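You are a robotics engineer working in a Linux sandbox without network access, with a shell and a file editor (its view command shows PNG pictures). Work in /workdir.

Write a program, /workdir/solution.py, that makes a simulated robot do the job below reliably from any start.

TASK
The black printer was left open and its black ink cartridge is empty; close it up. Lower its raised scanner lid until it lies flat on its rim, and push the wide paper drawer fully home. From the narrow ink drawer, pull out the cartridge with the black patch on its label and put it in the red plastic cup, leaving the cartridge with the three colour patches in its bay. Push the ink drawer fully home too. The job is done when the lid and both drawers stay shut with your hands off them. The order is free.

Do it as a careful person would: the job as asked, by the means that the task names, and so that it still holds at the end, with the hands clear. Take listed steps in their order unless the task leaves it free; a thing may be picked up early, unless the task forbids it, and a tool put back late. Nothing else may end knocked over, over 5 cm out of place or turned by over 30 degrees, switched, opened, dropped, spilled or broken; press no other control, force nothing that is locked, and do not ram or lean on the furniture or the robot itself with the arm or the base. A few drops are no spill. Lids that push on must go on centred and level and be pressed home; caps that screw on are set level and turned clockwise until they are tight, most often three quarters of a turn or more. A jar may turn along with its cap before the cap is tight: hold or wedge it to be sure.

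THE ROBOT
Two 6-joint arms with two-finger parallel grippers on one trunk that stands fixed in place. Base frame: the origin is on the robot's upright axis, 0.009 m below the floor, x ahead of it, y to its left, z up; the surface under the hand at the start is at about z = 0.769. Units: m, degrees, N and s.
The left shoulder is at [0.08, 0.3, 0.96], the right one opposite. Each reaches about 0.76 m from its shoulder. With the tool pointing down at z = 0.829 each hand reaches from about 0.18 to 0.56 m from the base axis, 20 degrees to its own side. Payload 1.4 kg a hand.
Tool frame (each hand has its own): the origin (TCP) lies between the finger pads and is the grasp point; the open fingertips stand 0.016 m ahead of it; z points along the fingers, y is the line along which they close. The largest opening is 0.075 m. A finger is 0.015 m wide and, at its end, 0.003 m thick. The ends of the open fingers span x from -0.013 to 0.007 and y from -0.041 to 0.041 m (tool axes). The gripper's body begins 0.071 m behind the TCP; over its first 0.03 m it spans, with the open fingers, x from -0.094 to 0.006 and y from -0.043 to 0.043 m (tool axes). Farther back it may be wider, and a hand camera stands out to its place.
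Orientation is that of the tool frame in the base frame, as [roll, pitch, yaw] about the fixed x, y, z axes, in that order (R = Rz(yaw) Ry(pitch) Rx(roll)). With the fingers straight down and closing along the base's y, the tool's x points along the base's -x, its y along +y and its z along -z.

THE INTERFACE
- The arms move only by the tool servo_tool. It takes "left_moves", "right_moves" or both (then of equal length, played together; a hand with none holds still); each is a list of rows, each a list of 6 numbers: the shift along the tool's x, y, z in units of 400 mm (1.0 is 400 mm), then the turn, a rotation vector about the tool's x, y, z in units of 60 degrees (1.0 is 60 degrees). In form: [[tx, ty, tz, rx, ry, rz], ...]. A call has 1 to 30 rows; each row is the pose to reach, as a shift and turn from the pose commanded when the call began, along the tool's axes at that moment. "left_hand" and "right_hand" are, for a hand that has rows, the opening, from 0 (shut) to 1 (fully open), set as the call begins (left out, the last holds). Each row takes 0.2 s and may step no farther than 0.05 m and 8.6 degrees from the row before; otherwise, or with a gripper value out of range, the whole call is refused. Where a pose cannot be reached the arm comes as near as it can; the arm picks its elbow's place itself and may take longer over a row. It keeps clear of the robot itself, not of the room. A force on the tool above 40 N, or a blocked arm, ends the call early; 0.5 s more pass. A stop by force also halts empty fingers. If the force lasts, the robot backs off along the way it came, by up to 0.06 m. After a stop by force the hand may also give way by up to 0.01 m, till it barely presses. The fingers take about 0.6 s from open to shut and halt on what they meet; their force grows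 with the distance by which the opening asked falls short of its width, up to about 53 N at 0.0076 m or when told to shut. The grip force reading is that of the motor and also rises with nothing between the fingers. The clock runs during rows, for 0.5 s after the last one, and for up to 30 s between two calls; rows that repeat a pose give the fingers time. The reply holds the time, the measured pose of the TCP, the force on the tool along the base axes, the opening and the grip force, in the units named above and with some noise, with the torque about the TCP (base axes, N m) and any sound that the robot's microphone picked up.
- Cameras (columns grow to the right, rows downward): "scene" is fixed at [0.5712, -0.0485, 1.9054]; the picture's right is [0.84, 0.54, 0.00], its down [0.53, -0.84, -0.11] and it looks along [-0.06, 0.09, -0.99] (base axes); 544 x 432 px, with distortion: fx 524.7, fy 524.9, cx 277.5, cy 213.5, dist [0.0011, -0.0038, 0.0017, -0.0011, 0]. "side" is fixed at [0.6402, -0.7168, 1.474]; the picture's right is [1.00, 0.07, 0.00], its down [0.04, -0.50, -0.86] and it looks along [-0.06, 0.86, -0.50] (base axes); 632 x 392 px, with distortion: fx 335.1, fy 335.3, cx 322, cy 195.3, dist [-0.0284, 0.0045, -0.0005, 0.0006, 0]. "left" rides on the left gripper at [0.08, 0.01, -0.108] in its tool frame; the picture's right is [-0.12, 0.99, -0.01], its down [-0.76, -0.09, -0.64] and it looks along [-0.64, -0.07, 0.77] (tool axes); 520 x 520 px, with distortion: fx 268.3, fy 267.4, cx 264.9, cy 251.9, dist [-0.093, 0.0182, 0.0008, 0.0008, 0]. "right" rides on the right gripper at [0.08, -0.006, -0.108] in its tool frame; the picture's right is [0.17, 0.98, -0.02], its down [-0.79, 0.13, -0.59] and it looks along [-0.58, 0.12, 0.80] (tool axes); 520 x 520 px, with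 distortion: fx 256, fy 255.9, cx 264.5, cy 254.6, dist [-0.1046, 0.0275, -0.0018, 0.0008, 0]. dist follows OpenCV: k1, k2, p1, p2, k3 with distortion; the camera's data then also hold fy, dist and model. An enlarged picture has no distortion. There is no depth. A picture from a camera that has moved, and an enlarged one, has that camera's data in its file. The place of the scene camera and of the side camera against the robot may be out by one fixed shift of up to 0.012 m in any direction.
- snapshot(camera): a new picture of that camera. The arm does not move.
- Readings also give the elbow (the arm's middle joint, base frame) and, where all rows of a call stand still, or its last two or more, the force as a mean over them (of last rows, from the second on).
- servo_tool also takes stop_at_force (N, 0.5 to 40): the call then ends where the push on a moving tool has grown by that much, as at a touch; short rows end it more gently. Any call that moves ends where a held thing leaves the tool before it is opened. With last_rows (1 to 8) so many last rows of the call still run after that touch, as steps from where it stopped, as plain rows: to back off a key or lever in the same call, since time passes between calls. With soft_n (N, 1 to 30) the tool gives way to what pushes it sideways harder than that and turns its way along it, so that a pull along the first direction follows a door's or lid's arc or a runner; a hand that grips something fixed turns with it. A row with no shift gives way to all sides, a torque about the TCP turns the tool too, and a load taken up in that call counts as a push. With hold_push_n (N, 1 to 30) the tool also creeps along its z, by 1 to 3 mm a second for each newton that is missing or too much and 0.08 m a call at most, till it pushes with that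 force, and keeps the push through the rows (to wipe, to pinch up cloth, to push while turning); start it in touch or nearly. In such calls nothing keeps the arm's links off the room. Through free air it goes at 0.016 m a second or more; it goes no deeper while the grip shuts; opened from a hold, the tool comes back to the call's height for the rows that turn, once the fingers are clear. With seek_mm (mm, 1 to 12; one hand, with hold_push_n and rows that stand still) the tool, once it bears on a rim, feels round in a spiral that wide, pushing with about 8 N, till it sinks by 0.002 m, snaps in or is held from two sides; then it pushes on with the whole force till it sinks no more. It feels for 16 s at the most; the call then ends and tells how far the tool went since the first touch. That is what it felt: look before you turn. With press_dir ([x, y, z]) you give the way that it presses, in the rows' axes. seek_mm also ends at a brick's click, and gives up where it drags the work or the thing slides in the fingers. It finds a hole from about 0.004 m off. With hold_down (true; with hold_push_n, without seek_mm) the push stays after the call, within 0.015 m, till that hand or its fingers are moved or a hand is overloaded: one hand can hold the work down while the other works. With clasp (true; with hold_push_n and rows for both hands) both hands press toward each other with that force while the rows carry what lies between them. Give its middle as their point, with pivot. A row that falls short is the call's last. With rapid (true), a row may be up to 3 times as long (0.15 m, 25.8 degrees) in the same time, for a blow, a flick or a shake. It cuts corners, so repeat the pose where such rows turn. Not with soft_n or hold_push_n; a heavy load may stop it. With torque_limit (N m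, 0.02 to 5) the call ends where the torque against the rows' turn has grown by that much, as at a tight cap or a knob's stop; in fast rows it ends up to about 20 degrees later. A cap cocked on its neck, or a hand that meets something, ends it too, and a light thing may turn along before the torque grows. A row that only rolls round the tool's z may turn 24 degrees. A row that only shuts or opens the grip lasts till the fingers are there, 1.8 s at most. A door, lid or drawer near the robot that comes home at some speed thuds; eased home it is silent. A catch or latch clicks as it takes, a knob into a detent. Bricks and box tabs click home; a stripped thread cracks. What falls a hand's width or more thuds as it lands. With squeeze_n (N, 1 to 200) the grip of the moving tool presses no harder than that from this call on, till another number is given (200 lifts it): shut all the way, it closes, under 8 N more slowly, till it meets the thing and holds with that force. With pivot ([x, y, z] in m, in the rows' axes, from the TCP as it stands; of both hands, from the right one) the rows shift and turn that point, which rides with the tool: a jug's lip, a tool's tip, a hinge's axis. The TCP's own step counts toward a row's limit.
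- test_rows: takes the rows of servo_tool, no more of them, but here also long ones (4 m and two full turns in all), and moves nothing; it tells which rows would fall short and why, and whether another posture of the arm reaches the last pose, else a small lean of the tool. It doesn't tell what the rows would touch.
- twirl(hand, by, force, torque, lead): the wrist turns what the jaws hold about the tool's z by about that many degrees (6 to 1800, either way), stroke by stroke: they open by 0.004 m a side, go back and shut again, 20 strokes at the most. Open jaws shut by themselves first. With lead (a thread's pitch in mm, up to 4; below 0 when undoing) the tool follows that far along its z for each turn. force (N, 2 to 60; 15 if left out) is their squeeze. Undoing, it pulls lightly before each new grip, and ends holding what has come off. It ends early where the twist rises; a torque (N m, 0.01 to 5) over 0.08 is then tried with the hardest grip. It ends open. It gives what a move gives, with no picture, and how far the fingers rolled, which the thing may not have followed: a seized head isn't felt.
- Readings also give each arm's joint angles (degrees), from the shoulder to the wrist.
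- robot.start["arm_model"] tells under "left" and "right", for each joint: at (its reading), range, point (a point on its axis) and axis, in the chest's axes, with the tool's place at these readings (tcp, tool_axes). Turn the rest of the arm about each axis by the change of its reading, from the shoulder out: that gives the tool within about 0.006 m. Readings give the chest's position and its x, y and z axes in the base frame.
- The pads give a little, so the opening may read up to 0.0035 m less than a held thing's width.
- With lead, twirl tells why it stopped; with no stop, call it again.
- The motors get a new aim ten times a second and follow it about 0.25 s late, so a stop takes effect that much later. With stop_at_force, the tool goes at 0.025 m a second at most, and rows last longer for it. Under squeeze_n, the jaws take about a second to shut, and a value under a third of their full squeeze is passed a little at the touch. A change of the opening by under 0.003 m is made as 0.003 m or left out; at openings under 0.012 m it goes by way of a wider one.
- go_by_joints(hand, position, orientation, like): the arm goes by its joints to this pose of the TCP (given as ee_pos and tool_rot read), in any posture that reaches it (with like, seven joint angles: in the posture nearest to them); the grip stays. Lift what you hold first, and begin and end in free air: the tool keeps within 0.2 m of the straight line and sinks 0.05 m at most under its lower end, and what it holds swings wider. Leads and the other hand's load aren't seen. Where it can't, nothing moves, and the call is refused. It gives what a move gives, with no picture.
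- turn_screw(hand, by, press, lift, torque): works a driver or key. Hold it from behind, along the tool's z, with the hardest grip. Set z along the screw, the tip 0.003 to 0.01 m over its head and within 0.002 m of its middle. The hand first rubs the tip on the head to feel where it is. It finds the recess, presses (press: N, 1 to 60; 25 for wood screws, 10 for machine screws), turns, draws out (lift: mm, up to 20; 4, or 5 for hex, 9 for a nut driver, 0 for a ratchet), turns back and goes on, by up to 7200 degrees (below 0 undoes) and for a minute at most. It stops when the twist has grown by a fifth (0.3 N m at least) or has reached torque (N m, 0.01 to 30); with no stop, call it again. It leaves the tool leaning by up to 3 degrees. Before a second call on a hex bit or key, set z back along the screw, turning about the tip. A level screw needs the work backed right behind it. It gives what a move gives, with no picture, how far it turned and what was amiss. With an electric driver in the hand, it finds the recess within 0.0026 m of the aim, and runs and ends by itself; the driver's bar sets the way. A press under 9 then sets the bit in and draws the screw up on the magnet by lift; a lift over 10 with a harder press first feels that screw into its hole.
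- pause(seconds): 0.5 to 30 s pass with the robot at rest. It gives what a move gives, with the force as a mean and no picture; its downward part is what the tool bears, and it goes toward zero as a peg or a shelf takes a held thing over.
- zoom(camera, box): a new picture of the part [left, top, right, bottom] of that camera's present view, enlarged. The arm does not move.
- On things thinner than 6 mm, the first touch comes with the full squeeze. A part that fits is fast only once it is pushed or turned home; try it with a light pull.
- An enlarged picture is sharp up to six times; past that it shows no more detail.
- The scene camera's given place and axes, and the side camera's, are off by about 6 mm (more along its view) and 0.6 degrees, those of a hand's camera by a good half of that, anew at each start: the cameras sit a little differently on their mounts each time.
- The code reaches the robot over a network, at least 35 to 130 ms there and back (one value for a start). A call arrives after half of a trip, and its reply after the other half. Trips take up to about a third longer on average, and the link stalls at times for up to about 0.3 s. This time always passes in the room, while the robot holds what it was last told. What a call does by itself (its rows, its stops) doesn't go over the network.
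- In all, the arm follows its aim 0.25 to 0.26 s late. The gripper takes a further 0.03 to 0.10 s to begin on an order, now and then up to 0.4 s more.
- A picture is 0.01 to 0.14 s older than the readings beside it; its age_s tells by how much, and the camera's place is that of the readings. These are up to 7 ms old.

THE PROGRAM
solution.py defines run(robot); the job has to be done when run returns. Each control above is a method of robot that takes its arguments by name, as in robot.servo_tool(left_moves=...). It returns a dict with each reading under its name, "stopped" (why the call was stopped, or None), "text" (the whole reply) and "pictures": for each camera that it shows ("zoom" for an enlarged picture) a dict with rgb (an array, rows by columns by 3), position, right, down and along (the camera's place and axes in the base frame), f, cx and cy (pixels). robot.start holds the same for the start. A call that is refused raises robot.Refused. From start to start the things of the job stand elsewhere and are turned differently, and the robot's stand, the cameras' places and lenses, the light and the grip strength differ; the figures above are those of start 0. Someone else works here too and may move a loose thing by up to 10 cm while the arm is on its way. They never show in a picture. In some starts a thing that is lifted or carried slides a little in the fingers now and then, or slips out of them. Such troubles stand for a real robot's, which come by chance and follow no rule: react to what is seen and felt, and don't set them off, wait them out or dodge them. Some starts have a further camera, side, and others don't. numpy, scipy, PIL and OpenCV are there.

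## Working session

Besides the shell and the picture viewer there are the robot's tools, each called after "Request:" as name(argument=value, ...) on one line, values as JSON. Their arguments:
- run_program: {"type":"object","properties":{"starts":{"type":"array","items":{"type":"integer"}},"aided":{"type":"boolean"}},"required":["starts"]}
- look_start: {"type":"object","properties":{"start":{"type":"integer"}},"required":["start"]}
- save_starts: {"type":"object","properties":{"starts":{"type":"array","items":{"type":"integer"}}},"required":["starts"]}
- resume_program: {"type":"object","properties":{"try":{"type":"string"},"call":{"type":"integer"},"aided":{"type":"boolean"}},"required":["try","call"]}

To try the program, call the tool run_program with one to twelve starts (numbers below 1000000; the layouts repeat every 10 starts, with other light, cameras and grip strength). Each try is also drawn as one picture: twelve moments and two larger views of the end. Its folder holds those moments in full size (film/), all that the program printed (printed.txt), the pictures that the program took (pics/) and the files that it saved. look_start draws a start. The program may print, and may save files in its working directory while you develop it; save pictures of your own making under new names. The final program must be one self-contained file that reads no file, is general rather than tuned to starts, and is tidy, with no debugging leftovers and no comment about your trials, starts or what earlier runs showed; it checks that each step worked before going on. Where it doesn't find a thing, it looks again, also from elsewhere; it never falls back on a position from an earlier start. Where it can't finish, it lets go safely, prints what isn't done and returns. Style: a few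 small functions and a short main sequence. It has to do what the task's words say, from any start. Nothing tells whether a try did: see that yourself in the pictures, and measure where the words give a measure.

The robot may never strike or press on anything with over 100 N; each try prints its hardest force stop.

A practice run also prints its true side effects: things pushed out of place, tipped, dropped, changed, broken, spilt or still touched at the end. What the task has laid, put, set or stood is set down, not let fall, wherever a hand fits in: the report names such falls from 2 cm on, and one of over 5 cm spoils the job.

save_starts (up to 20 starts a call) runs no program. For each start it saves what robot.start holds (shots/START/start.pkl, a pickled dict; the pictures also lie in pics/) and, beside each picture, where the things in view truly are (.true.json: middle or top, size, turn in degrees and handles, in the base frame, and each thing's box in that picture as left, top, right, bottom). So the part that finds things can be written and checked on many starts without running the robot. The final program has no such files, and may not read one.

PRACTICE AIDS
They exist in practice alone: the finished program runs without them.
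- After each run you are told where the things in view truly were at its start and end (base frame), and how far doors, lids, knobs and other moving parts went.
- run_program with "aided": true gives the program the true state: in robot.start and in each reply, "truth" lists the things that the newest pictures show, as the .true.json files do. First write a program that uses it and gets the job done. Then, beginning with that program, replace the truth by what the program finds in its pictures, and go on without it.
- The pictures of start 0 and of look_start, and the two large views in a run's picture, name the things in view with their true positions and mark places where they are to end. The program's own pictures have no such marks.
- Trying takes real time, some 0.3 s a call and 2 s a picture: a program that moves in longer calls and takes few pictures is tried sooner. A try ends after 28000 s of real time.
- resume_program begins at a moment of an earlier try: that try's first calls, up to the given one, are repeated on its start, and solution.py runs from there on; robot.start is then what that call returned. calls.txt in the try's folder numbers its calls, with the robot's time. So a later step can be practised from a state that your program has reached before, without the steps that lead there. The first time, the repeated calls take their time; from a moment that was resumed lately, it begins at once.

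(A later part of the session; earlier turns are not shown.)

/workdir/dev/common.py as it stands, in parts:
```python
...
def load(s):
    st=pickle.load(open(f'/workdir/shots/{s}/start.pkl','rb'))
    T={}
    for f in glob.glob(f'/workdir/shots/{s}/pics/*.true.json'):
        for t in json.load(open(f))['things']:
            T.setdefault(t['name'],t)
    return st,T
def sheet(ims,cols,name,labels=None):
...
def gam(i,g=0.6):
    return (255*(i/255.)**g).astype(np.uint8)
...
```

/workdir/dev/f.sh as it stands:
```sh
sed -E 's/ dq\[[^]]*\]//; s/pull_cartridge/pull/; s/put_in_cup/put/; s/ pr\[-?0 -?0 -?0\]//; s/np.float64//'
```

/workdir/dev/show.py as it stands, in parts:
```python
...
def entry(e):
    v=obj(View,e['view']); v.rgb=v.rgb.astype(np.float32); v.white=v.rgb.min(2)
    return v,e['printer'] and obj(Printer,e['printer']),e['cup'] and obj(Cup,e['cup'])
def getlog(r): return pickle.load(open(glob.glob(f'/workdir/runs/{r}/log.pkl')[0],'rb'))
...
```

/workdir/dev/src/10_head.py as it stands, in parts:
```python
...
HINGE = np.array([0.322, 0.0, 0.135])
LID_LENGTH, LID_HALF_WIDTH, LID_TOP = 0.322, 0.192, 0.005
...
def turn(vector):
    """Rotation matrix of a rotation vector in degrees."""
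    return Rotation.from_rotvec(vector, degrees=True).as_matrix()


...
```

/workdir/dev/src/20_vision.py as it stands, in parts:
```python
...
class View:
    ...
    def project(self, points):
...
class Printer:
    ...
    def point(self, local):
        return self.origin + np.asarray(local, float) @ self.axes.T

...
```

Request:
run_program(starts=[10,11,12,13,14,16,17,18], aided=true)

```text
start 10: the program ran to its end; ended at 198 s after 136 calls; force stops 0; side effects: none; picture: runs/013_start10/film.png
truly, at the start (base frame, m): printer scanner lid middle [0.826, 0.171, 0.982], turned to 28.0 degrees (shut 0.0, open 70.0); printer paper drawer middle [0.707, 0.168, 0.779], slid to 0.08 (shut 0.0, open 0.29); black ink cartridge middle [0.606, 0.025, 0.812], turned 91.0 degrees; plastic cup middle [0.565, -0.203, 0.803], turned 39.0 degrees; printer ink drawer middle [0.611, 0.009, 0.802], slid to 0.0966 (shut 0.0, open 0.1); power adapter middle [0.401, 0.422, 0.707], turned -103.0 degrees; printer power key middle [0.623, 0.278, 0.876], slid to -0.0 (shut 0.0, open 0.003); printer copy key middle [0.623, 0.25, 0.876], slid to -0.0 (shut 0.0, open 0.003); printer photo key middle [0.624, 0.222, 0.876], slid to -0.0 (shut 0.0, open 0.003); printer scan key middle [0.625, 0.194, 0.876], slid to -0.0 (shut 0.0, open 0.003); printer test page key middle [0.625, 0.167, 0.876], slid to -0.0 (shut 0.0, open 0.003); printer head clean key middle [0.626, 0.139, 0.876], slid to -0.0 (shut 0.0, open 0.003); black tape roll middle [0.544, 0.503, 0.692], turned 3.0 degrees; wooden plaque middle [0.421, 0.595, 0.681], turned -93.0 degrees; stack of copy paper middle [0.715, 0.168, 0.784], turned -89.0 degrees; colour ink cartridge middle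 [0.607, -0.006, 0.812], turned -89.0 degrees
truly, at the end (base frame, m): printer scanner lid middle [0.806, 0.17, 0.906], turned to -0.0 degrees (shut 0.0, open 70.0); printer paper drawer middle [0.787, 0.17, 0.779], slid to 0.0 (shut 0.0, open 0.29); black ink cartridge middle [0.561, -0.205, 0.825], turned 101.0 degrees; plastic cup middle [0.561, -0.205, 0.803], turned 37.0 degrees; printer ink drawer middle [0.708, 0.012, 0.802], slid to 0.0 (shut 0.0, open 0.1); printer power key middle [0.623, 0.278, 0.876], slid to -0.0 (shut 0.0, open 0.003); printer copy key middle [0.623, 0.25, 0.876], slid to -0.0 (shut 0.0, open 0.003); printer photo key middle [0.624, 0.222, 0.876], slid to -0.0 (shut 0.0, open 0.003); printer scan key middle [0.625, 0.194, 0.876], slid to -0.0 (shut 0.0, open 0.003); printer test page key middle [0.625, 0.167, 0.876], slid to -0.0 (shut 0.0, open 0.003); printer head clean key middle [0.626, 0.139, 0.876], slid to -0.0 (shut 0.0, open 0.003)
truly, parts that move: printer scanner lid turns from 0 (shut) to 70 (open) degrees: 28 at the start, -0 to 28 on the way, -0 at the end; printer paper drawer slides from 0 (shut) to 290 (open) mm: 80 at the start, -0 to 80 on the way, 0 at the end; printer ink drawer slides from 0 (shut) to 100 (open) mm: 96.6 at the start, -0 to 100 on the way, 0 at the end; printer power key slides from 0 (shut) to 3 (open) mm: -0 at the start, -0 to -0 on the way, -0 at the end; printer copy key slides from 0 (shut) to 3 (open) mm: -0 at the start, -0 to -0 on the way, -0 at the end; printer photo key slides from 0 (shut) to 3 (open) mm: -0 at the start, -0 to -0 on the way, -0 at the end; printer scan key slides from 0 (shut) to 3 (open) mm: -0 at the start, -0 to -0 on the way, -0 at the end; printer test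 page key slides from 0 (shut) to 3 (open) mm: -0 at the start, -0 to -0 on the way, -0 at the end

start 11: the program ran to its end; ended at 180 s after 112 calls; force stops 0; side effects: none; picture: runs/013_start11/film.png
truly, at the start (base frame, m): printer scanner lid middle [0.735, 0.192, 0.979], turned to 28.5 degrees (shut 0.0, open 70.0); printer paper drawer middle [0.616, 0.189, 0.775], slid to 0.08 (shut 0.0, open 0.29); black ink cartridge middle [0.519, 0.046, 0.808], turned -89.0 degrees; plastic cup middle [0.396, -0.27, 0.799], turned 66.0 degrees; printer ink drawer middle [0.523, 0.031, 0.797], slid to 0.0932 (shut 0.0, open 0.1); printer power key middle [0.532, 0.3, 0.872], slid to -0.0 (shut 0.0, open 0.003); printer copy key middle [0.532, 0.272, 0.872], slid to -0.0 (shut 0.0, open 0.003); printer photo key middle [0.533, 0.244, 0.872], slid to -0.0 (shut 0.0, open 0.003); printer scan key middle [0.534, 0.216, 0.872], slid to -0.0 (shut 0.0, open 0.003); printer test page key middle [0.534, 0.188, 0.872], slid to -0.0 (shut 0.0, open 0.003); printer head clean key middle [0.535, 0.16, 0.872], slid to -0.0 (shut 0.0, open 0.003); power adapter middle [0.344, 0.439, 0.686], turned 155.0 degrees; stack of copy paper middle [0.624, 0.19, 0.779], turned -89.0 degrees; statement envelope middle [0.651, -0.36, 0.766], turned -52.0 degrees; black tape roll middle [0.452, 0.524, 0.688], turned -177.0 degrees; printer output tray middle [0.678, 0.191, 0.8], slid to 0.0 (shut 0.0, open 0.15)
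truly, at the end (base frame, m): printer scanner lid middle [0.715, 0.192, 0.901], turned to -0.0 degrees (shut 0.0, open 70.0); printer paper drawer middle [0.696, 0.191, 0.775], slid to 0.0 (shut 0.0, open 0.29); black ink cartridge middle [0.392, -0.274, 0.81], turned -49.0 degrees; plastic cup middle [0.394, -0.271, 0.799], turned 67.0 degrees; printer ink drawer middle [0.616, 0.033, 0.797], slid to 0.0 (shut 0.0, open 0.1); printer power key middle [0.532, 0.3, 0.872], slid to -0.0 (shut 0.0, open 0.003); printer copy key middle [0.532, 0.272, 0.872], slid to -0.0 (shut 0.0, open 0.003); printer photo key middle [0.533, 0.244, 0.872], slid to -0.0 (shut 0.0, open 0.003); printer scan key middle [0.534, 0.216, 0.872], slid to -0.0 (shut 0.0, open 0.003); printer test page key middle [0.534, 0.188, 0.872], slid to -0.0 (shut 0.0, open 0.003); printer head clean key middle [0.535, 0.16, 0.872], slid to -0.0 (shut 0.0, open 0.003); power adapter middle [0.344, 0.439, 0.686], turned 155.0 degrees; statement envelope middle [0.651, -0.36, 0.766], turned -52.0 degrees; perforated monitor riser middle [0.721, -0.347, 0.819], turned -102.0 degrees; black tape roll middle [0.452, 0.524, 0.688], turned -177.0 degrees; printer output tray middle [0.678, 0.191, 0.8], slid to 0.0 (shut 0.0, open 0.15)
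truly, parts that move: printer scanner lid turns from 0 (shut) to 70 (open) degrees: 28.5 at the start, -0 to 28.5 on the way, -0 at the end; printer paper drawer slides from 0 (shut) to 290 (open) mm: 80 at the start, -0 to 80 on the way, 0 at the end; printer ink drawer slides from 0 (shut) to 100 (open) mm: 93.2 at the start, -0 to 94.4 on the way, 0 at the end; printer power key slides from 0 (shut) to 3 (open) mm: -0 at the start, -0 to -0 on the way, -0 at the end; printer copy key slides from 0 (shut) to 3 (open) mm: -0 at the start, -0 to -0 on the way, -0 at the end; printer photo key slides from 0 (shut) to 3 (open) mm: -0 at the start, -0 to -0 on the way, -0 at the end; printer scan key slides from 0 (shut) to 3 (open) mm: -0 at the start, -0 to -0 on the way, -0 at the end; printer test page key slides from 0 (shut) to 3 (open) mm: -0 at the start, -0 to -0 on the way, -0 at the end

start 12: the program ran to its end; ended at 201 s after 126 calls; force stops 0; side effects: none; picture: runs/013_start12/film.png
truly, at the start (base frame, m): printer scanner lid middle [0.759, 0.171, 0.983], turned to 30.0 degrees (shut 0.0, open 70.0); printer paper drawer middle [0.638, 0.182, 0.775], slid to 0.08 (shut 0.0, open 0.29); black ink cartridge middle [0.525, 0.051, 0.808], turned -96.0 degrees; plastic cup middle [0.33, -0.215, 0.799], turned -56.0 degrees; printer ink drawer middle [0.527, 0.035, 0.797], slid to 0.0933 (shut 0.0, open 0.1); printer copy key middle [0.565, 0.274, 0.872], slid to -0.0 (shut 0.0, open 0.003); printer power key middle [0.568, 0.302, 0.872], slid to -0.0 (shut 0.0, open 0.003); printer photo key middle [0.562, 0.246, 0.872], slid to -0.0 (shut 0.0, open 0.003); printer scan key middle [0.56, 0.218, 0.872], slid to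 -0.0 (shut 0.0, open 0.003); printer test page key middle [0.557, 0.19, 0.872], slid to -0.0 (shut 0.0, open 0.003); printer head clean key middle [0.554, 0.162, 0.872], slid to -0.0 (shut 0.0, open 0.003); power adapter middle [0.35, 0.451, 0.707], turned -124.0 degrees; perforated monitor riser middle [0.673, -0.303, 0.821], turned -103.0 degrees; stack of copy paper middle [0.646, 0.182, 0.779], turned -96.0 degrees; colour ink cartridge middle [0.522, 0.021, 0.808], turned -96.0 degrees; statement envelope middle [0.7, -0.339, 0.766], turned -53.0 degrees
truly, at the end (base frame, m): printer scanner lid middle [0.737, 0.173, 0.901], turned to -0.0 degrees (shut 0.0, open 70.0); printer paper drawer middle [0.718, 0.175, 0.775], slid to 0.0 (shut 0.0, open 0.29); black ink cartridge middle [0.328, -0.21, 0.818], turned 167.0 degrees; plastic cup middle [0.329, -0.209, 0.799], turned -52.0 degrees; printer ink drawer middle [0.62, 0.027, 0.797], slid to 0.0 (shut 0.0, open 0.1); printer copy key middle [0.565, 0.274, 0.872], slid to -0.0 (shut 0.0, open 0.003); printer power key middle [0.568, 0.302, 0.872], slid to -0.0 (shut 0.0, open 0.003); printer photo key middle [0.562, 0.246, 0.872], slid to -0.0 (shut 0.0, open 0.003); printer scan key middle [0.56, 0.218, 0.872], slid to -0.0 (shut 0.0, open 0.003); printer test page key middle [0.557, 0.19, 0.872], slid to -0.0 (shut 0.0, open 0.003); printer head clean key middle [0.554, 0.162, 0.872], slid to -0.0 (shut 0.0, open 0.003); perforated monitor riser middle [0.673, -0.303, 0.821], turned -103.0 degrees
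truly, parts that move: printer scanner lid turns from 0 (shut) to 70 (open) degrees: 30 at the start, -0 to 30 on the way, -0 at the end; printer paper drawer slides from 0 (shut) to 290 (open) mm: 80 at the start, 0 to 80 on the way, 0 at the end; printer ink drawer slides from 0 (shut) to 100 (open) mm: 93.3 at the start, -0 to 95.1 on the way, 0 at the end; printer copy key slides from 0 (shut) to 3 (open) mm: -0 at the start, -0 to -0 on the way, -0 at the end; printer power key slides from 0 (shut) to 3 (open) mm: -0 at the start, -0 to -0 on the way, -0 at the end; printer photo key slides from 0 (shut) to 3 (open) mm: -0 at the start, -0 to -0 on the way, -0 at the end; printer scan key slides from 0 (shut) to 3 (open) mm: -0 at the start, -0 to -0 on the way, -0 at the end; printer test page key slides from 0 (shut) to 3 (open) mm: -0 at the start, -0 to -0 on the way, -0 at the end

start 13: the program ran to its end; ended at 180 s after 114 calls; force stops 0; side effects: none; picture: runs/013_start13/film.png
truly, at the start (base frame, m): printer scanner lid middle [0.704, 0.101, 0.976], turned to 27.1 degrees (shut 0.0, open 70.0); printer paper drawer middle [0.587, 0.098, 0.776], slid to 0.08 (shut 0.0, open 0.29); black ink cartridge middle [0.487, -0.046, 0.809], turned 92.0 degrees; plastic cup middle [0.318, -0.129, 0.8], turned 23.0 degrees; printer ink drawer middle [0.492, -0.061, 0.798], slid to 0.0961 (shut 0.0, open 0.1); printer power key middle [0.502, 0.208, 0.873], slid to -0.0 (shut 0.0, open 0.003); printer copy key middle [0.503, 0.18, 0.873], slid to -0.0 (shut 0.0, open 0.003); printer photo key middle [0.503, 0.152, 0.873], slid to -0.0 (shut 0.0, open 0.003); printer scan key middle [0.504, 0.124, 0.873], slid to -0.0 (shut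 0.0, open 0.003); power adapter middle [0.298, 0.364, 0.709], turned -110.0 degrees; printer test page key middle [0.505, 0.096, 0.873], slid to -0.0 (shut 0.0, open 0.003); black tape roll middle [0.421, 0.432, 0.688], turned 3.0 degrees; colour ink cartridge middle [0.488, -0.077, 0.809], turned -88.0 degrees; printer head clean key middle [0.506, 0.068, 0.873], slid to -0.0 (shut 0.0, open 0.003); statement envelope middle [0.61, -0.434, 0.767], turned -131.0 degrees; stack of copy paper middle [0.594, 0.098, 0.78], turned -88.0 degrees
truly, at the end (base frame, m): printer scanner lid middle [0.685, 0.101, 0.902], turned to -0.0 degrees (shut 0.0, open 70.0); printer paper drawer middle [0.667, 0.1, 0.776], slid to 0.0 (shut 0.0, open 0.29); black ink cartridge middle [0.318, -0.13, 0.814], turned 13.0 degrees; plastic cup middle [0.318, -0.127, 0.8], turned 26.0 degrees; printer ink drawer middle [0.588, -0.059, 0.798], slid to 0.0 (shut 0.0, open 0.1); printer power key middle [0.502, 0.208, 0.873], slid to -0.0 (shut 0.0, open 0.003); printer copy key middle [0.503, 0.18, 0.873], slid to -0.0 (shut 0.0, open 0.003); printer photo key middle [0.503, 0.152, 0.873], slid to -0.0 (shut 0.0, open 0.003); printer scan key middle [0.504, 0.124, 0.873], slid to -0.0 (shut 0.0, open 0.003); printer test page key middle [0.505, 0.096, 0.873], slid to -0.0 (shut 0.0, open 0.003); printer head clean key middle [0.506, 0.068, 0.873], slid to -0.0 (shut 0.0, open 0.003); power adapter middle [0.298, 0.364, 0.709], turned -110.0 degrees; black tape roll middle [0.421, 0.432, 0.688], turned 3.0 degrees; colour ink cartridge middle [0.584, -0.074, 0.809], turned -88.0 degrees; statement envelope middle [0.61, -0.434, 0.767], turned -131.0 degrees; perforated monitor riser middle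 [0.675, -0.478, 0.821], turned -55.0 degrees
truly, parts that move: printer scanner lid turns from 0 (shut) to 70 (open) degrees: 27.1 at the start, -0 to 27.1 on the way, -0 at the end; printer paper drawer slides from 0 (shut) to 290 (open) mm: 80 at the start, -0 to 80 on the way, 0 at the end; printer ink drawer slides from 0 (shut) to 100 (open) mm: 96.1 at the start, -0 to 96.2 on the way, 0 at the end; printer power key slides from 0 (shut) to 3 (open) mm: -0 at the start, -0 to -0 on the way, -0 at the end; printer copy key slides from 0 (shut) to 3 (open) mm: -0 at the start, -0 to -0 on the way, -0 at the end; printer photo key slides from 0 (shut) to 3 (open) mm: -0 at the start, -0 to -0 on the way, -0 at the end; printer scan key slides from 0 (shut) to 3 (open) mm: -0 at the start, -0 to -0 on the way, -0 at the end; printer test page key slides from 0 (shut) to 3 (open) mm: -0 at the start, -0 to -0 on the way, -0 at the end

start 14: the program ran to its end; ended at 176 s after 107 calls; force stops 0; side effects: none; picture: runs/013_start14/film.png
truly, at the start (base frame, m): printer scanner lid middle [0.815, 0.096, 0.97], turned to 30.0 degrees (shut 0.0, open 70.0); printer paper drawer middle [0.694, 0.107, 0.763], slid to 0.08 (shut 0.0, open 0.29); black ink cartridge middle [0.582, -0.025, 0.796], turned -95.0 degrees; plastic cup middle [0.469, -0.156, 0.787], turned -142.0 degrees; printer ink drawer middle [0.585, -0.04, 0.785], slid to 0.0929 (shut 0.0, open 0.1); printer power key middle [0.623, 0.226, 0.86], slid to -0.0 (shut 0.0, open 0.003); power adapter middle [0.457, 0.397, 0.673], turned 133.0 degrees; printer copy key middle [0.621, 0.198, 0.86], slid to -0.0 (shut 0.0, open 0.003); printer photo key middle [0.618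, 0.17, 0.86], slid to -0.0 (shut 0.0, open 0.003); printer scan key middle [0.615, 0.143, 0.86], slid to -0.0 (shut 0.0, open 0.003); printer test page key middle [0.613, 0.115, 0.86], slid to -0.0 (shut 0.0, open 0.003); printer head clean key middle [0.61, 0.087, 0.86], slid to -0.0 (shut 0.0, open 0.003); black tape roll middle [0.57, 0.458, 0.676], turned -4.0 degrees; colour ink cartridge middle [0.579, -0.055, 0.796], turned -95.0 degrees; perforated monitor riser middle [0.714, -0.394, 0.808], turned -78.0 degrees; statement envelope middle [0.69, -0.405, 0.754], turned -105.0 degrees
truly, at the end (base frame, m): printer scanner lid middle [0.815, 0.096, 0.969], turned to 29.5 degrees (shut 0.0, open 70.0); printer paper drawer middle [0.774, 0.1, 0.763], slid to 0.0 (shut 0.0, open 0.29); black ink cartridge middle [0.464, -0.152, 0.811], turned -139.0 degrees; plastic cup middle [0.463, -0.152, 0.787], turned -143.0 degrees; printer ink drawer middle [0.677, -0.049, 0.785], slid to 0.0 (shut 0.0, open 0.1); printer power key middle [0.623, 0.226, 0.86], slid to -0.0 (shut 0.0, open 0.003); printer copy key middle [0.621, 0.198, 0.86], slid to -0.0 (shut 0.0, open 0.003); printer photo key middle [0.618, 0.17, 0.86], slid to -0.0 (shut 0.0, open 0.003); printer scan key middle [0.616, 0.143, 0.86], slid to -0.0 (shut 0.0, open 0.003); printer test page key middle [0.613, 0.115, 0.86], slid to -0.0 (shut 0.0, open 0.003); printer head clean key middle [0.61, 0.087, 0.86], slid to -0.0 (shut 0.0, open 0.003); power adapter middle [0.457, 0.397, 0.673], turned 133.0 degrees; perforated monitor riser middle [0.714, -0.394, 0.808], turned -78.0 degrees
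truly, parts that move: printer scanner lid turns from 0 (shut) to 70 (open) degrees: 30 at the start, 29.5 to 30 on the way, 29.5 at the end; printer paper drawer slides from 0 (shut) to 290 (open) mm: 80 at the start, -0 to 80 on the way, 0 at the end; printer ink drawer slides from 0 (shut) to 100 (open) mm: 92.9 at the start, -0 to 98 on the way, 0 at the end; printer power key slides from 0 (shut) to 3 (open) mm: -0 at the start, -0 to -0 on the way, -0 at the end; printer copy key slides from 0 (shut) to 3 (open) mm: -0 at the start, -0 to -0 on the way, -0 at the end; printer photo key slides from 0 (shut) to 3 (open) mm: -0 at the start, -0 to -0 on the way, -0 at the end; printer scan key slides from 0 (shut) to 3 (open) mm: -0 at the start, -0 to -0 on the way, -0 at the end; printer test page key slides from 0 (shut) to 3 (open) mm: -0 at the start, -0 to -0 on the way, -0 at the end
lid it did not click home

start 16: the program ran to its end; ended at 208 s after 141 calls; force stops 0; side effects: none; picture: runs/013_start16/film.png
truly, at the start (base frame, m): printer scanner lid middle [0.849, 0.1, 0.983], turned to 32.2 degrees (shut 0.0, open 70.0); printer paper drawer middle [0.725, 0.114, 0.77], slid to 0.08 (shut 0.0, open 0.29); black ink cartridge middle [0.602, -0.014, 0.803], turned 83.0 degrees; plastic cup middle [0.562, -0.233, 0.795], turned 107.0 degrees; printer ink drawer middle [0.605, -0.03, 0.793], slid to 0.1 (shut 0.0, open 0.1); power adapter middle [0.475, 0.409, 0.681], turned 172.0 degrees; printer power key middle [0.656, 0.235, 0.867], slid to -0.0 (shut 0.0, open 0.003); printer copy key middle [0.653, 0.207, 0.867], slid to -0.0 (shut 0.0, open 0.003); printer photo key middle [0.65, 0.179, 0.867], slid to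 -0.0 (shut 0.0, open 0.003); printer scan key middle [0.647, 0.152, 0.867], slid to -0.0 (shut 0.0, open 0.003); printer test page key middle [0.644, 0.124, 0.867], slid to -0.0 (shut 0.0, open 0.003); printer head clean key middle [0.64, 0.096, 0.867], slid to -0.0 (shut 0.0, open 0.003); colour ink cartridge middle [0.599, -0.044, 0.803], turned -97.0 degrees; black tape roll middle [0.608, 0.468, 0.682], turned -5.0 degrees; wooden plaque middle [0.499, 0.576, 0.672], turned -101.0 degrees; perforated monitor riser middle [0.735, -0.467, 0.814], turned -104.0 degrees
truly, at the end (base frame, m): printer scanner lid middle [0.823, 0.103, 0.897], turned to -0.0 degrees (shut 0.0, open 70.0); printer paper drawer middle [0.804, 0.105, 0.77], slid to 0.0 (shut 0.0, open 0.29); black ink cartridge middle [0.557, -0.234, 0.812], turned 94.0 degrees; plastic cup middle [0.557, -0.233, 0.795], turned 107.0 degrees; printer ink drawer middle [0.704, -0.041, 0.793], slid to 0.0 (shut 0.0, open 0.1); printer power key middle [0.656, 0.235, 0.867], slid to -0.0 (shut 0.0, open 0.003); printer copy key middle [0.653, 0.207, 0.867], slid to -0.0 (shut 0.0, open 0.003); printer photo key middle [0.65, 0.179, 0.867], slid to -0.0 (shut 0.0, open 0.003); printer scan key middle [0.647, 0.152, 0.867], slid to -0.0 (shut 0.0, open 0.003); printer test page key middle [0.644, 0.124, 0.867], slid to -0.0 (shut 0.0, open 0.003); power adapter middle [0.475, 0.409, 0.681], turned 172.0 degrees; printer head clean key middle [0.64, 0.096, 0.867], slid to -0.0 (shut 0.0, open 0.003)
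truly, parts that move: printer scanner lid turns from 0 (shut) to 70 (open) degrees: 32.2 at the start, -0 to 32.2 on the way, -0 at the end; printer paper drawer slides from 0 (shut) to 290 (open) mm: 80 at the start, -0 to 80 on the way, 0 at the end; printer ink drawer slides from 0 (shut) to 100 (open) mm: 100 at the start, -0 to 100 on the way, 0 at the end; printer power key slides from 0 (shut) to 3 (open) mm: -0 at the start, -0 to -0 on the way, -0 at the end; printer copy key slides from 0 (shut) to 3 (open) mm: -0 at the start, -0 to -0 on the way, -0 at the end; printer photo key slides from 0 (shut) to 3 (open) mm: -0 at the start, -0 to -0 on the way, -0 at the end; printer scan key slides from 0 (shut) to 3 (open) mm: -0 at the start, -0 to -0 on the way, -0 at the end; printer test page key slides from 0 (shut) to 3 (open) mm: -0 at the start, -0 to -0 on the way, -0 at the end

start 17: the program ran to its end; ended at 189 s after 122 calls; force stops 0; side effects: none; picture: runs/013_start17/film.png
truly, at the start (base frame, m): printer scanner lid middle [0.766, 0.2, 0.99], turned to 32.3 degrees (shut 0.0, open 70.0); printer paper drawer middle [0.641, 0.194, 0.777], slid to 0.08 (shut 0.0, open 0.29); black ink cartridge middle [0.549, 0.047, 0.81], turned -87.0 degrees; plastic cup middle [0.51, -0.16, 0.801], turned 95.0 degrees; printer ink drawer middle [0.554, 0.032, 0.799], slid to 0.0925 (shut 0.0, open 0.1); printer power key middle [0.554, 0.301, 0.874], slid to -0.0 (shut 0.0, open 0.003); printer copy key middle [0.555, 0.273, 0.874], slid to -0.0 (shut 0.0, open 0.003); printer photo key middle [0.557, 0.245, 0.874], slid to -0.0 (shut 0.0, open 0.003); printer scan key middle [0.558, 0.218, 0.874], slid to -0.0 (shut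 0.0, open 0.003); printer test page key middle [0.559, 0.19, 0.874], slid to -0.0 (shut 0.0, open 0.003); printer head clean key middle [0.561, 0.162, 0.874], slid to -0.0 (shut 0.0, open 0.003); power adapter middle [0.336, 0.444, 0.687], turned -176.0 degrees; stack of copy paper middle [0.649, 0.194, 0.781], turned -87.0 degrees; black tape roll middle [0.468, 0.524, 0.69], turned -176.0 degrees; colour ink cartridge middle [0.55, 0.017, 0.81], turned -87.0 degrees; printer output tray middle [0.704, 0.197, 0.802], slid to 0.0 (shut 0.0, open 0.15)
truly, at the end (base frame, m): printer scanner lid middle [0.74, 0.199, 0.903], turned to -0.0 degrees (shut 0.0, open 70.0); printer paper drawer middle [0.721, 0.198, 0.777], slid to 0.0 (shut 0.0, open 0.29); black ink cartridge middle [0.505, -0.155, 0.822], turned -136.0 degrees; plastic cup middle [0.505, -0.155, 0.801], turned 95.0 degrees; printer ink drawer middle [0.646, 0.037, 0.799], slid to 0.0 (shut 0.0, open 0.1); printer power key middle [0.554, 0.301, 0.874], slid to -0.0 (shut 0.0, open 0.003); printer copy key middle [0.555, 0.273, 0.874], slid to -0.0 (shut 0.0, open 0.003); printer photo key middle [0.557, 0.245, 0.874], slid to -0.0 (shut 0.0, open 0.003); printer scan key middle [0.558, 0.217, 0.874], slid to -0.0 (shut 0.0, open 0.003); printer test page key middle [0.559, 0.19, 0.874], slid to -0.0 (shut 0.0, open 0.003); printer head clean key middle [0.561, 0.162, 0.874], slid to -0.0 (shut 0.0, open 0.003); power adapter middle [0.336, 0.444, 0.687], turned -176.0 degrees; black tape roll middle [0.468, 0.524, 0.69], turned -176.0 degrees
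truly, parts that move: printer scanner lid turns from 0 (shut) to 70 (open) degrees: 32.3 at the start, -0 to 32.3 on the way, -0 at the end; printer paper drawer slides from 0 (shut) to 290 (open) mm: 80 at the start, -0 to 80 on the way, 0 at the end; printer ink drawer slides from 0 (shut) to 100 (open) mm: 92.5 at the start, -0 to 99.2 on the way, 0 at the end; printer power key slides from 0 (shut) to 3 (open) mm: -0 at the start, -0 to -0 on the way, -0 at the end; printer copy key slides from 0 (shut) to 3 (open) mm: -0 at the start, -0 to -0 on the way, -0 at the end; printer photo key slides from 0 (shut) to 3 (open) mm: -0 at the start, -0 to -0 on the way, -0 at the end; printer scan key slides from 0 (shut) to 3 (open) mm: -0 at the start, -0 to -0 on the way, -0 at the end; printer test page key slides from 0 (shut) to 3 (open) mm: -0 at the start, -0 to -0 on the way, -0 at the end

start 18: the program ran to its end; ended at 139 s after 92 calls; force stops 0; side effects: none; picture: runs/013_start18/film.png
truly, at the start (base frame, m): printer scanner lid middle [0.383, 0.735, 0.991], turned to 34.2 degrees (shut 0.0, open 70.0); printer paper drawer middle [0.301, 0.637, 0.773], slid to 0.08 (shut 0.0, open 0.29); black ink cartridge middle [0.341, 0.464, 0.806], turned 140.0 degrees; plastic cup middle [0.398, 0.233, 0.797], turned 151.0 degrees; printer ink drawer middle [0.356, 0.457, 0.796], slid to 0.1 (shut 0.0, open 0.1); colour ink cartridge middle [0.365, 0.444, 0.806], turned -40.0 degrees; printer head clean key middle [0.27, 0.556, 0.87], slid to -0.0 (shut 0.0, open 0.003); printer test page key middle [0.249, 0.574, 0.87], slid to -0.0 (shut 0.0, open 0.003); printer scan key middle [0.227, 0.592, 0.87], slid to -0.0 (shut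 0.0, open 0.003); desk pencil drawer middle [0.646, 0.163, 0.694], slid to 0.0 (shut 0.0, open 0.28); printer photo key middle [0.206, 0.61, 0.87], slid to -0.0 (shut 0.0, open 0.003); stack of copy paper middle [0.306, 0.643, 0.777], turned -40.0 degrees; perforated monitor riser middle [0.781, 0.325, 0.818], turned -30.0 degrees; printer copy key middle [0.184, 0.628, 0.87], slid to -0.0 (shut 0.0, open 0.003); printer output tray middle [0.342, 0.685, 0.798], slid to 0.0 (shut 0.0, open 0.15); printer power key middle [0.163, 0.646, 0.87], slid to -0.0 (shut 0.0, open 0.003)
truly, at the end (base frame, m): printer scanner lid middle [0.365, 0.713, 0.9], turned to -0.0 degrees (shut 0.0, open 70.0); printer paper drawer middle [0.301, 0.637, 0.773], slid to 0.08 (shut 0.0, open 0.29); black ink cartridge middle [0.392, 0.231, 0.821], turned 133.0 degrees; plastic cup middle [0.393, 0.231, 0.797], turned 147.0 degrees; printer ink drawer middle [0.42, 0.534, 0.796], slid to 0.0 (shut 0.0, open 0.1); printer head clean key middle [0.27, 0.556, 0.87], slid to -0.0 (shut 0.0, open 0.003); printer test page key middle [0.249, 0.574, 0.87], slid to -0.0 (shut 0.0, open 0.003); colour ink cartridge middle [0.429, 0.521, 0.806], turned -40.0 degrees; printer scan key middle [0.227, 0.592, 0.87], slid to -0.0 (shut 0.0, open 0.003); printer photo key middle [0.206, 0.61, 0.87], slid to -0.0 (shut 0.0, open 0.003); printer copy key middle [0.184, 0.628, 0.87], slid to -0.0 (shut 0.0, open 0.003); printer power key middle [0.163, 0.646, 0.87], slid to -0.0 (shut 0.0, open 0.003); stack of copy paper middle [0.306, 0.643, 0.777], turned -40.0 degrees
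truly, parts that move: printer scanner lid turns from 0 (shut) to 70 (open) degrees: 34.2 at the start, 0 to 34.2 on the way, -0 at the end; printer paper drawer slides from 0 (shut) to 290 (open) mm: 80 at the start, 80 to 80 on the way, 80 at the end; printer ink drawer slides from 0 (shut) to 100 (open) mm: 100 at the start, -0 to 100 on the way, 0 at the end; printer head clean key slides from 0 (shut) to 3 (open) mm: -0 at the start, -0 to -0 on the way, -0 at the end; printer test page key slides from 0 (shut) to 3 (open) mm: -0 at the start, -0 to -0 on the way, -0 at the end; printer scan key slides from 0 (shut) to 3 (open) mm: -0 at the start, -0 to -0 on the way, -0 at the end; desk pencil drawer slides from 0 (shut) to 280 (open) mm: 0 at the start, 0 to 0 on the way, 0 at the end; printer photo key slides from 0 (shut) to 3 (open) mm: -0 at the start, -0 to -0 on the way, -0 at the end
paper the left arm has no free way
```

```bash
cd /workdir/dev; python3 summ.py 013; tail -32 ../runs/013_start14/out.txt | sh f.sh | cut -c1-130 | sed -E 's/ c\[.*//'; echo; grep -n -B9 -A3 "plan route" ../runs/013_start18/out.txt | sh f.sh | cut -c1-120| sed -E 's/ c\[.*//' | tail -42
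```

```text
== 013_start10 
   40r pull z44[0 0 -13 1 22] | cup 1[-90 -368 34] 58[-93 -369 34]
    click F1.4 [-8 -160 61]  click F2.1 [-17 -101 18]  click F13.0 [21 162 141]
== 013_start11 
   34r pull z43[3 -1 -13 1 21] 41r put_ z143[1 5 -4 2 21] | cup 1[-170 -455 34]
    click F1.5 [-9 -161 58]  click F1.8 [-17 -101 19]  click F10.6 [20 90 144]
== 013_start12 
   40l pull z43[2 0 -13 1 22] | cup 1[-208 -425 34] 54[-210 -422 34] 57[-210 -419 34]
    click F1.6 [-4 -160 56]  click F2.3 [-16 -93 20]  click F11.2 [19 77 142]
== 013_start13 
   35l pull z43[2 0 -13 1 21] 46l put_ z94[3 5 -14 1 21] | cup 1[-214 -220 34]
    click F1.3 [-5 -159 56]  click F2.0 [-16 -89 17]  click F7.4 [22 156 144]
== 013_start14 lid it did not click home
   35l pull z43[4 0 -14 2 21] | cup 1[-140 -283 34] 49[-143 -281 34] 51[-146 -279 34]
    click F1.6 [-6 -158 57]  click F2.1 [-16 -99 16]
== 013_start16 
   34r pull z43[-3 0 -13 1 21] 46r put_ z97[-3 2 -8 1 21] | cup 1[-62 -364 35] 54[-65 -364 35]
    click F1.2 [-3 -161 60]  click F2.1 [-12 -99 18]  click F12.0 [26 123 139]
== 013_start17 
   35l pull z43[2 0 -14 1 21] | cup 1[-89 -347 34] 48[-92 -343 34]
    click F1.0 [-7 -165 57]  click F1.7 [-16 -103 16]  click F12.5 [21 100 143]
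== 013_start18 paper the left arm has no free way
   28l pull z44[3 -2 -12 2 21] 35l put_ z134[2 3 -11 1 21] | cup 1[-188 -333 34] 44[-191 -331 34]
    click F0.9 [-6 -164 56]  click F8.2 [22 -64 146]
80 l press_home tip[-22.7 -99.6 15.7] err[-0.1 2.0 -0.3] op0.0 F2.1 ft[-6 1 2] | i0.0 p6.5 l29.6
    heard: click
81 l press_home tip[-16.0 -98.9 16.1] err[-0.3 2.7 0.1] op0.0 F2.1 ft[-7 2 2] | i0.0 p-0.0 l29.6
82 l shut tip[-51.6 -101.3 13.6] err[-0.6 0.2 -2.4] op0.0 ft[4 -2 -4] | i0.0 p0.0 l29.6
  plan plan_push 0.31 [0.12 -5.78 29.41 79.71 1.29 5.05 -2.26]
  plan plan_push 0.38 [-0.16 20.29 33.24 87.49 6.17 10.91 -0.75]
  plan route 0.12 [-22.47 -16.76 -1.33 13.46 -13.23 8.73]
84 l shut/travel tip[33.4 120.0 214.6] err[0.9 1.1 1.0] op0.0 ft[-4 0 -1]
85 l press_home tip[30.1 118.0 200.3] err[-0.9 -0.8 -7.7] op0.0 F0.1 ft[9 -0 2]
86 l press_home tip[26.7 118.1 189.0] err[-1.1 -0.8 -4.7] op0.0 F0.0 ft[9 -1 2]
87 l press_home tip[25.7 117.8 180.4] err[0.0 -1.1 -1.7] op0.0 F0.0 ft[6 -0 2]
88 l press_home tip[25.7 119.2 173.3] err[1.3 0.3 -0.2] op0.0 F0.0 ft[-2 0 2]
89 l press_home tip[23.6 119.5 162.6] err[0.0 0.6 -3.8] op0.0 F0.0 ft[-5 0 0]
90 l press_home tip[23.2 119.6 154.6] err[0.5 0.7 -1.0] op0.0 F0.0 ft[2 -0 3]
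91 l press_home tip[22.8 119.7 148.4] err[0.5 0.9 0.8] op0.0 F0.0 ft[1 0 3]
92 l press_home tip[21.5 119.6 142.2] err[-0.6 0.7 0.7] op0.0 F0.1 ft[-4 0 -0]
93 l press_home tip[21.2 120.1 131.6] err[-0.7 1.3 -3.6] op0.0 F0.2 ft[1 -1 1]
94 l press_home tip[23.7 120.0 127.9] err[1.6 1.1 3.3] op0.0 F0.0 ft[2 -0 3]
95 l press_home tip[25.1 119.8 127.0] err[2.8 0.9 6.1] op0.0 F0.4 ft[-8 0 2] | i0.0 p-0.0 l29.6
96 l press_home tip[25.1 119.7 126.5] err[2.8 0.9 6.6] op0.0 F1.1 ft[-10 0 3] | i0.0 p0.0 l29.5
97 l press_home tip[25.3 119.3 126.5] err[2.9 0.5 7.1] op0.0 F1.8 ft[-2 -1 5]
98 l press_home tip[25.2 119.0 126.2] err[2.8 0.2 6.8] op0.0 F2.6 ft[2 0 7]
99 l press_home tip[25.2 119.2 125.7] err[2.8 0.4 6.6] op0.0 F3.4 ft[3 0 8]
100 l press_home tip[25.0 119.3 125.7] err[2.6 0.4 7.1] op0.0 F4.1 ft[2 -1 10]
101 l press_home tip[24.9 119.0 125.4] err[2.5 0.1 6.8] op0.0 F4.9 ft[-3 -1 7]
102 l press_home tip[24.9 119.2 124.8] err[2.5 0.3 6.5] op0.0 F5.7 ft[-3 -0 10]
103 l shut tip[21.3 118.8 154.8] err[-1.7 -0.0 -4.9] op0.0 ft[1 -0 -2]
104 l run/travel tip[-296.3 158.9 289.8] err[0.0 -0.3 2.2] op0.0 ft[3 -0 3]
105 r run/travel tip[-252.9 -435.1 283.9] err[2.1 1.4 2.7] op29.5 ft[1 1 1]
  view 17 run scene
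  view 18 run scene
cpu 24.675796228000003

77-39 l put/slide tip[-194.8 -333.5 107.7] err[-0.4 0.8 -4.0] op21.1 ft[-1 -1 1] | i100.0 p80.0 l34.2
78-42 l put/slide tip[-194.4 -332.2 98.2] err[0.0 2.1 -3.5] op21.1 ft[1 0 2] | i100.0 p80.0 l34.2
79-43 l put/slide tip[-194.4 -332.1 89.1] err[0.0 2.3 -2.7] op21.1 ft[0 0 1] | i100.0 p80.0 l34.2
80-44 l put/slide tip[-195.2 -331.9 79.5] err[-0.8 2.4 -3.3] op21.1 ft[0 1 1] | i100.0 p80.0 l34.2
81-45 l put/slide tip[-194.1 -331.3 71.9] err[0.3 3.0 -2.9] op21.1 ft[-1 -1 4] | i100.0 p80.0 l34.2
82-46 l put tip[-195.2 -328.9 67.8] err[-1.1 2.4 -4.1] op34.1 ft[0 -1 1] | i100.0 p80.0 l34.2
83-47 l put/slide tip[-194.3 -333.2 128.2] err[0.1 1.2 -0.6] op34.1 ft[0 -0 -3]
84-  view 13 put left
85-  plan plan_push 0.34 [-0.16 17.58 58.13 126.77 -1.74 -4.73 1.32]
86:  plan route 0.06 [2.16 -11.59 -6.41 10.60 3.82 0.12]
87-49 l shut/travel tip[-125.8 -162.6 56.2] err[-1.8 1.6 -1.8] op0.0 ft[0 1 4]
88-51 l press_home tip[-117.5 -162.7 58.4] err[-0.5 1.5 0.4] op0.0 F0.0 ft[-1 -1 1]
89-52 l press_home tip[-112.3 -163.1 56.5] err[-1.9 1.1 -1.5] op0.0 F0.3 ft[-1 2 2]
--
94-57 l press_home tip[-55.0 -164.4 57.6] err[1.7 -0.2 -0.4] op0.0 F2.0 ft[-3 1 3] | i49.1 p80.0 l34.1
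95-58 l press_home tip[-37.2 -162.4 56.4] err[-0.2 1.8 -1.6] op0.0 F1.2 ft[-5 1 2] | i31.4 p80.0 l34.1
96-59 l press_home tip[-18.5 -163.2 56.1] err[0.7 1.0 -1.9] op0.0 F1.3 ft[-3 1 2] | i12.7 p80.0 l34.1
97-60 l press_home tip[-11.4 -162.5 56.0] err[0.0 1.7 -2.0] op0.0 F1.0 ft[-3 1 2] | i5.8 p80.0 l34.1
98-    heard: click
99-61 l press_home tip[-5.5 -164.3 55.6] err[-1.1 -0.1 -2.4] op0.0 F0.9 ft[-4 1 1] | i-0.0 p80.0 l34.0
100-62 l shut tip[-41.3 -163.6 55.3] err[-0.7 0.6 -2.7] op0.0 ft[3 -1 -4] | i0.0 p80.0 l34.0
101-  plan plan_push 0.79 [-0.10 18.31 49.12 115.48 -8.66 -23.74 -4.11]
102-  plan plan_push 0.62 [0.10 -7.55 52.75 -102.57 4.06 -13.28 3.21]
103:  plan route 2.18 [13.95 -16.30 11.74 -8.51 6.46 31.77]
104-  plan plan_push 0.20 [-0.07 -22.69 18.33 -5.18 6.68 19.93 -0.54]
105:  plan route 0.25 [-45.00 -45.00 16.99 -15.47 35.12 -1.36]
106-64 l shut/travel tip[99.9 -66.7 335.4] err[-1.6 -0.3 -3.0] op0.0 ft[-9 -1 -8]
107-66 l press_home tip[95.6 -66.3 331.4] err[-1.3 0.1 -2.0] op0.0 F0.0 ft[5 -0 4]
108-67 l press_home tip[90.4 -66.3 325.3] err[-0.4 0.1 -1.0] op0.0 F0.0 ft[4 0 3]
```

```bash
cd /workdir/dev; cat show.py; cat common.py; grep -h "  lid" ../runs/013_*/out.txt | tr '\n' ' '; grep -n "view\|lid \|fit" ../runs/013_start14/out.txt | head -8; python3 show.py 013_start14 2
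```

```text
from common import *
from lib import *
import sys
def obj(c,d): o=c.__new__(c); o.__dict__.update(d); return o
def entry(e):
    v=obj(View,e['view']); v.rgb=v.rgb.astype(np.float32); v.white=v.rgb.min(2)
    return v,e['printer'] and obj(Printer,e['printer']),e['cup'] and obj(Cup,e['cup'])
def getlog(r): return pickle.load(open(glob.glob(f'/workdir/runs/{r}/log.pkl')[0],'rb'))
def draw(e,k=1.25,over=True):
    v,pr,cup=entry(e); im=cv2.resize(gam(v.rgb,0.7),None,fx=k,fy=k,interpolation=cv2.INTER_CUBIC); pts=[]
    if pr and over:
        for P,d in zip(pr.edges(),(0,pr.ink,pr.ink,pr.paper)): pts+=list(pr.point(P[:,0]-[d,0,0]))
    if cup and over: pts+=list(cup.edges()[:,0])
    if pts:
      for u,w in (v.project(np.array(pts))+0.5)*k-0.5: cv2.circle(im,(int(round(u)),int(round(w))),0,(0,255,0),-1)
    return im
if __name__=='__main__':
    ims=[];lab=[]
    for a in sys.argv[1:]:
        if '_' in a: L=getlog(a); r=a
        else: ims.append(draw(L[int(a)],1.25 if len(sys.argv)<6 else 0.9)); lab.append(r[9:]+':'+a)
    sheet(ims,3 if len(ims)<7 else 4,'a.png',lab)
import pickle, json, glob, os, numpy as np, cv2
from PIL import Image
def load(s):
    st=pickle.load(open(f'/workdir/shots/{s}/start.pkl','rb'))
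    T={}
    for f in glob.glob(f'/workdir/shots/{s}/pics/*.true.json'):
        for t in json.load(open(f))['things']:
            T.setdefault(t['name'],t)
    return st,T
def sheet(ims,cols,name,labels=None):
    h=max(i.shape[0] for i in ims); w=max(i.shape[1] for i in ims)
    rows=(len(ims)+cols-1)//cols
    S=np.zeros((rows*h,cols*w,3),np.uint8)
    for k,i in enumerate(ims):
        if i.ndim==2: i=np.dstack([i]*3)
        i=np.ascontiguousarray(i).copy()
        if labels: cv2.putText(i,str(labels[k]),(5,20),0,0.7,(255,255,0),2)
        S[k//cols*h:k//cols*h+i.shape[0],k%cols*w:k%cols*w+i.shape[1]]=i
    Image.fromarray(S).save('/workdir/tmp/'+name)
def gam(i,g=0.6):
    return (255*(i/255.)**g).astype(np.uint8)
from scipy.spatial.transform import Rotation as Rot
np.set_printoptions(precision=4,suppress=True,linewidth=170)
def proj(p,P):
    R=np.array([p['right'],p['down'],p['along']]); q=(np.asarray(P,float).reshape(-1,3)-p['position'])@R.T
    x,y=q[:,0]/q[:,2],q[:,1]/q[:,2]
    if 'dist' in p:
        k1,k2,p1,p2,k3=p['dist']; r=x*x+y*y; s=1+k1*r+k2*r*r
        x,y=x*s+2*p1*x*y+p2*(r+2*x*x),y*s+p1*(r+2*y*y)+2*p2*x*y
    return np.c_[x*p['f']+p['cx'],y*p.get('fy',p['f'])+p['cy']]
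def rect(p,o,a,b,ra,rb,res,grid=0.01,g=0.6):
    A=np.arange(ra[0],ra[1],res);B=np.arange(rb[0],rb[1],res)
    P=np.array(o)+A[None,:,None]*np.array(a)+B[:,None,None]*np.array(b)
    uv=proj(p,P).reshape(len(B),len(A),2).astype(np.float32)
    im=gam(cv2.remap(p['rgb'],uv[...,0],uv[...,1],cv2.INTER_CUBIC),g).copy()
    if grid:
        ov=im.copy()
        for t in np.arange(np.ceil(ra[0]/grid),ra[1]/grid):
            x=int(round((t*grid-ra[0])/res)); cv2.line(ov,(x,0),(x,len(B)),(0,255,0),1)
        for t in np.arange(np.ceil(rb[0]/grid),rb[1]/grid):
            y=int(round((t*grid-rb[0])/res)); cv2.line(ov,(0,y),(len(A),y),(0,255,0),1)
        im=cv2.addWeighted(im,0.8,ov,0.2,0)
        for t in np.arange(np.ceil(ra[0]/grid),ra[1]/grid):
            if t%2==0: cv2.putText(im,'%d'%round(t*grid*1000),(int((t*grid-ra[0])/res)-10,10),0,0.35,(255,255,0),1)
        for t in np.arange(np.ceil(rb[0]/grid),rb[1]/grid):
            if t%2==0: cv2.putText(im,'%d'%round(t*grid*1000),(0,int((t*grid-rb[0])/res)+4),0,0.35,(255,255,0),1)
    return im
def pic(f):
    p=json.load(open(f[:-4]+'.json')); p={k:(np.array(v) if isinstance(v,list) else v) for k,v in p.items()}; p['rgb']=np.array(Image.open(f).convert('RGB')); return p
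def frame(T):
    l=T['printer scanner lid']; h=np.array(T['printer paper drawer']['handles'][0]); o=np.array(l['pivot'])
    yaw=np.degrees(np.arctan2(o[1]-h[1],o[0]-h[0])); o=o-[0,0,0.135]
    return o,yaw,Rot.from_euler('z',yaw,degrees=True).as_matrix()
  lid 29.5   lid 30.0   lid 30.0   lid 29.0   lid 8.5   lid 33.5   lid 33.5   lid 36.0 3:  view 0 park_and_calibrate left
8:  view 1 park_and_calibrate right
11:  view 2 <genexpr> scene
12:  view 3 find_printer scene
13:  fit [94.4 81.7] [1.00 1.00 0.69 1.00]
14:  fit [58.4 45.9] [0.36 1.00 1.00 1.00]
15:  fit [59.2 46.7] [0.08 1.00 1.00 1.00]
16:  fit [67.7 55.2] [0.00 1.00 1.00 1.00]
```

View /workdir/tmp/a.png

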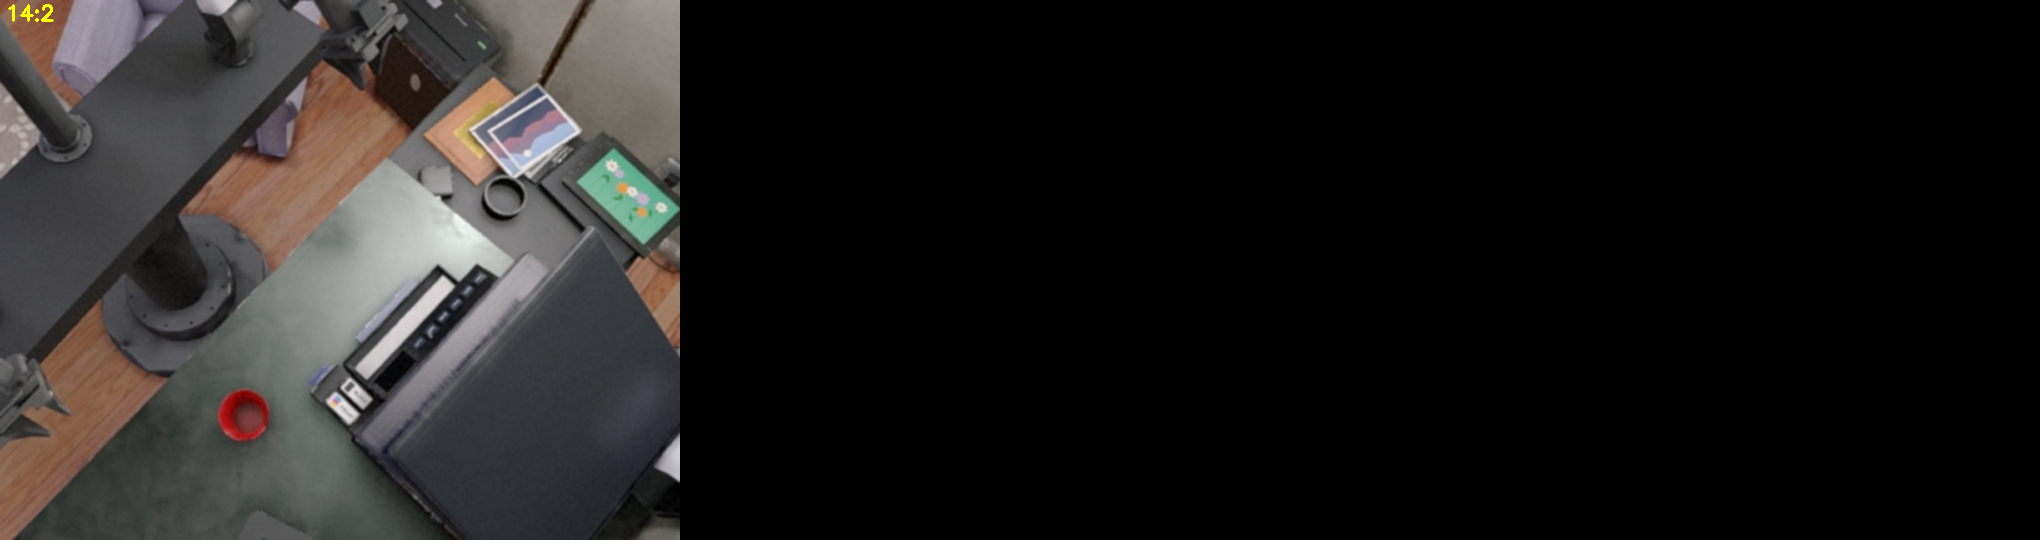

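```bash
cd /workdir/dev; cat > t20.py <<'EOF'
from show import *
ims=[];lab=[]
for s in (14,10,18,12):
    L=getlog(f'013_start{s}')
    pr=[entry(e)[1] for e in L if e['printer']][0]; a=L[0]['T']['printer scanner lid']['now']
    for i in (0,):
        v=entry(L[i])[0]; im=gam(v.rgb,0.7).copy()
        o=np.array([(0,-1,0),(-1,-1,0),(-1,1,0),(0,1,0)])*(LID_LENGTH-.002,LID_HALF_WIDTH,0)
        c=pr.point(HINGE+o@turn([0,-a,0]))
        for u,w in v.project(np.linspace(c[:-1],c[1:],30).reshape(-1,3)): cv2.circle(im,(int(u),int(w)),1,(0,255,0),-1)
        ims.append(im); lab.append(s)
sheet(ims,4,'a.png',lab)
print([s for s in range(20) if 'side' in load(s)[0]['pictures']])
EOF
python3 t20.py
```

```text
[0, 1, 2, 3, 4, 5, 6, 7, 8, 9, 10, 11, 12, 13, 14, 15, 16, 17, 18, 19]
```

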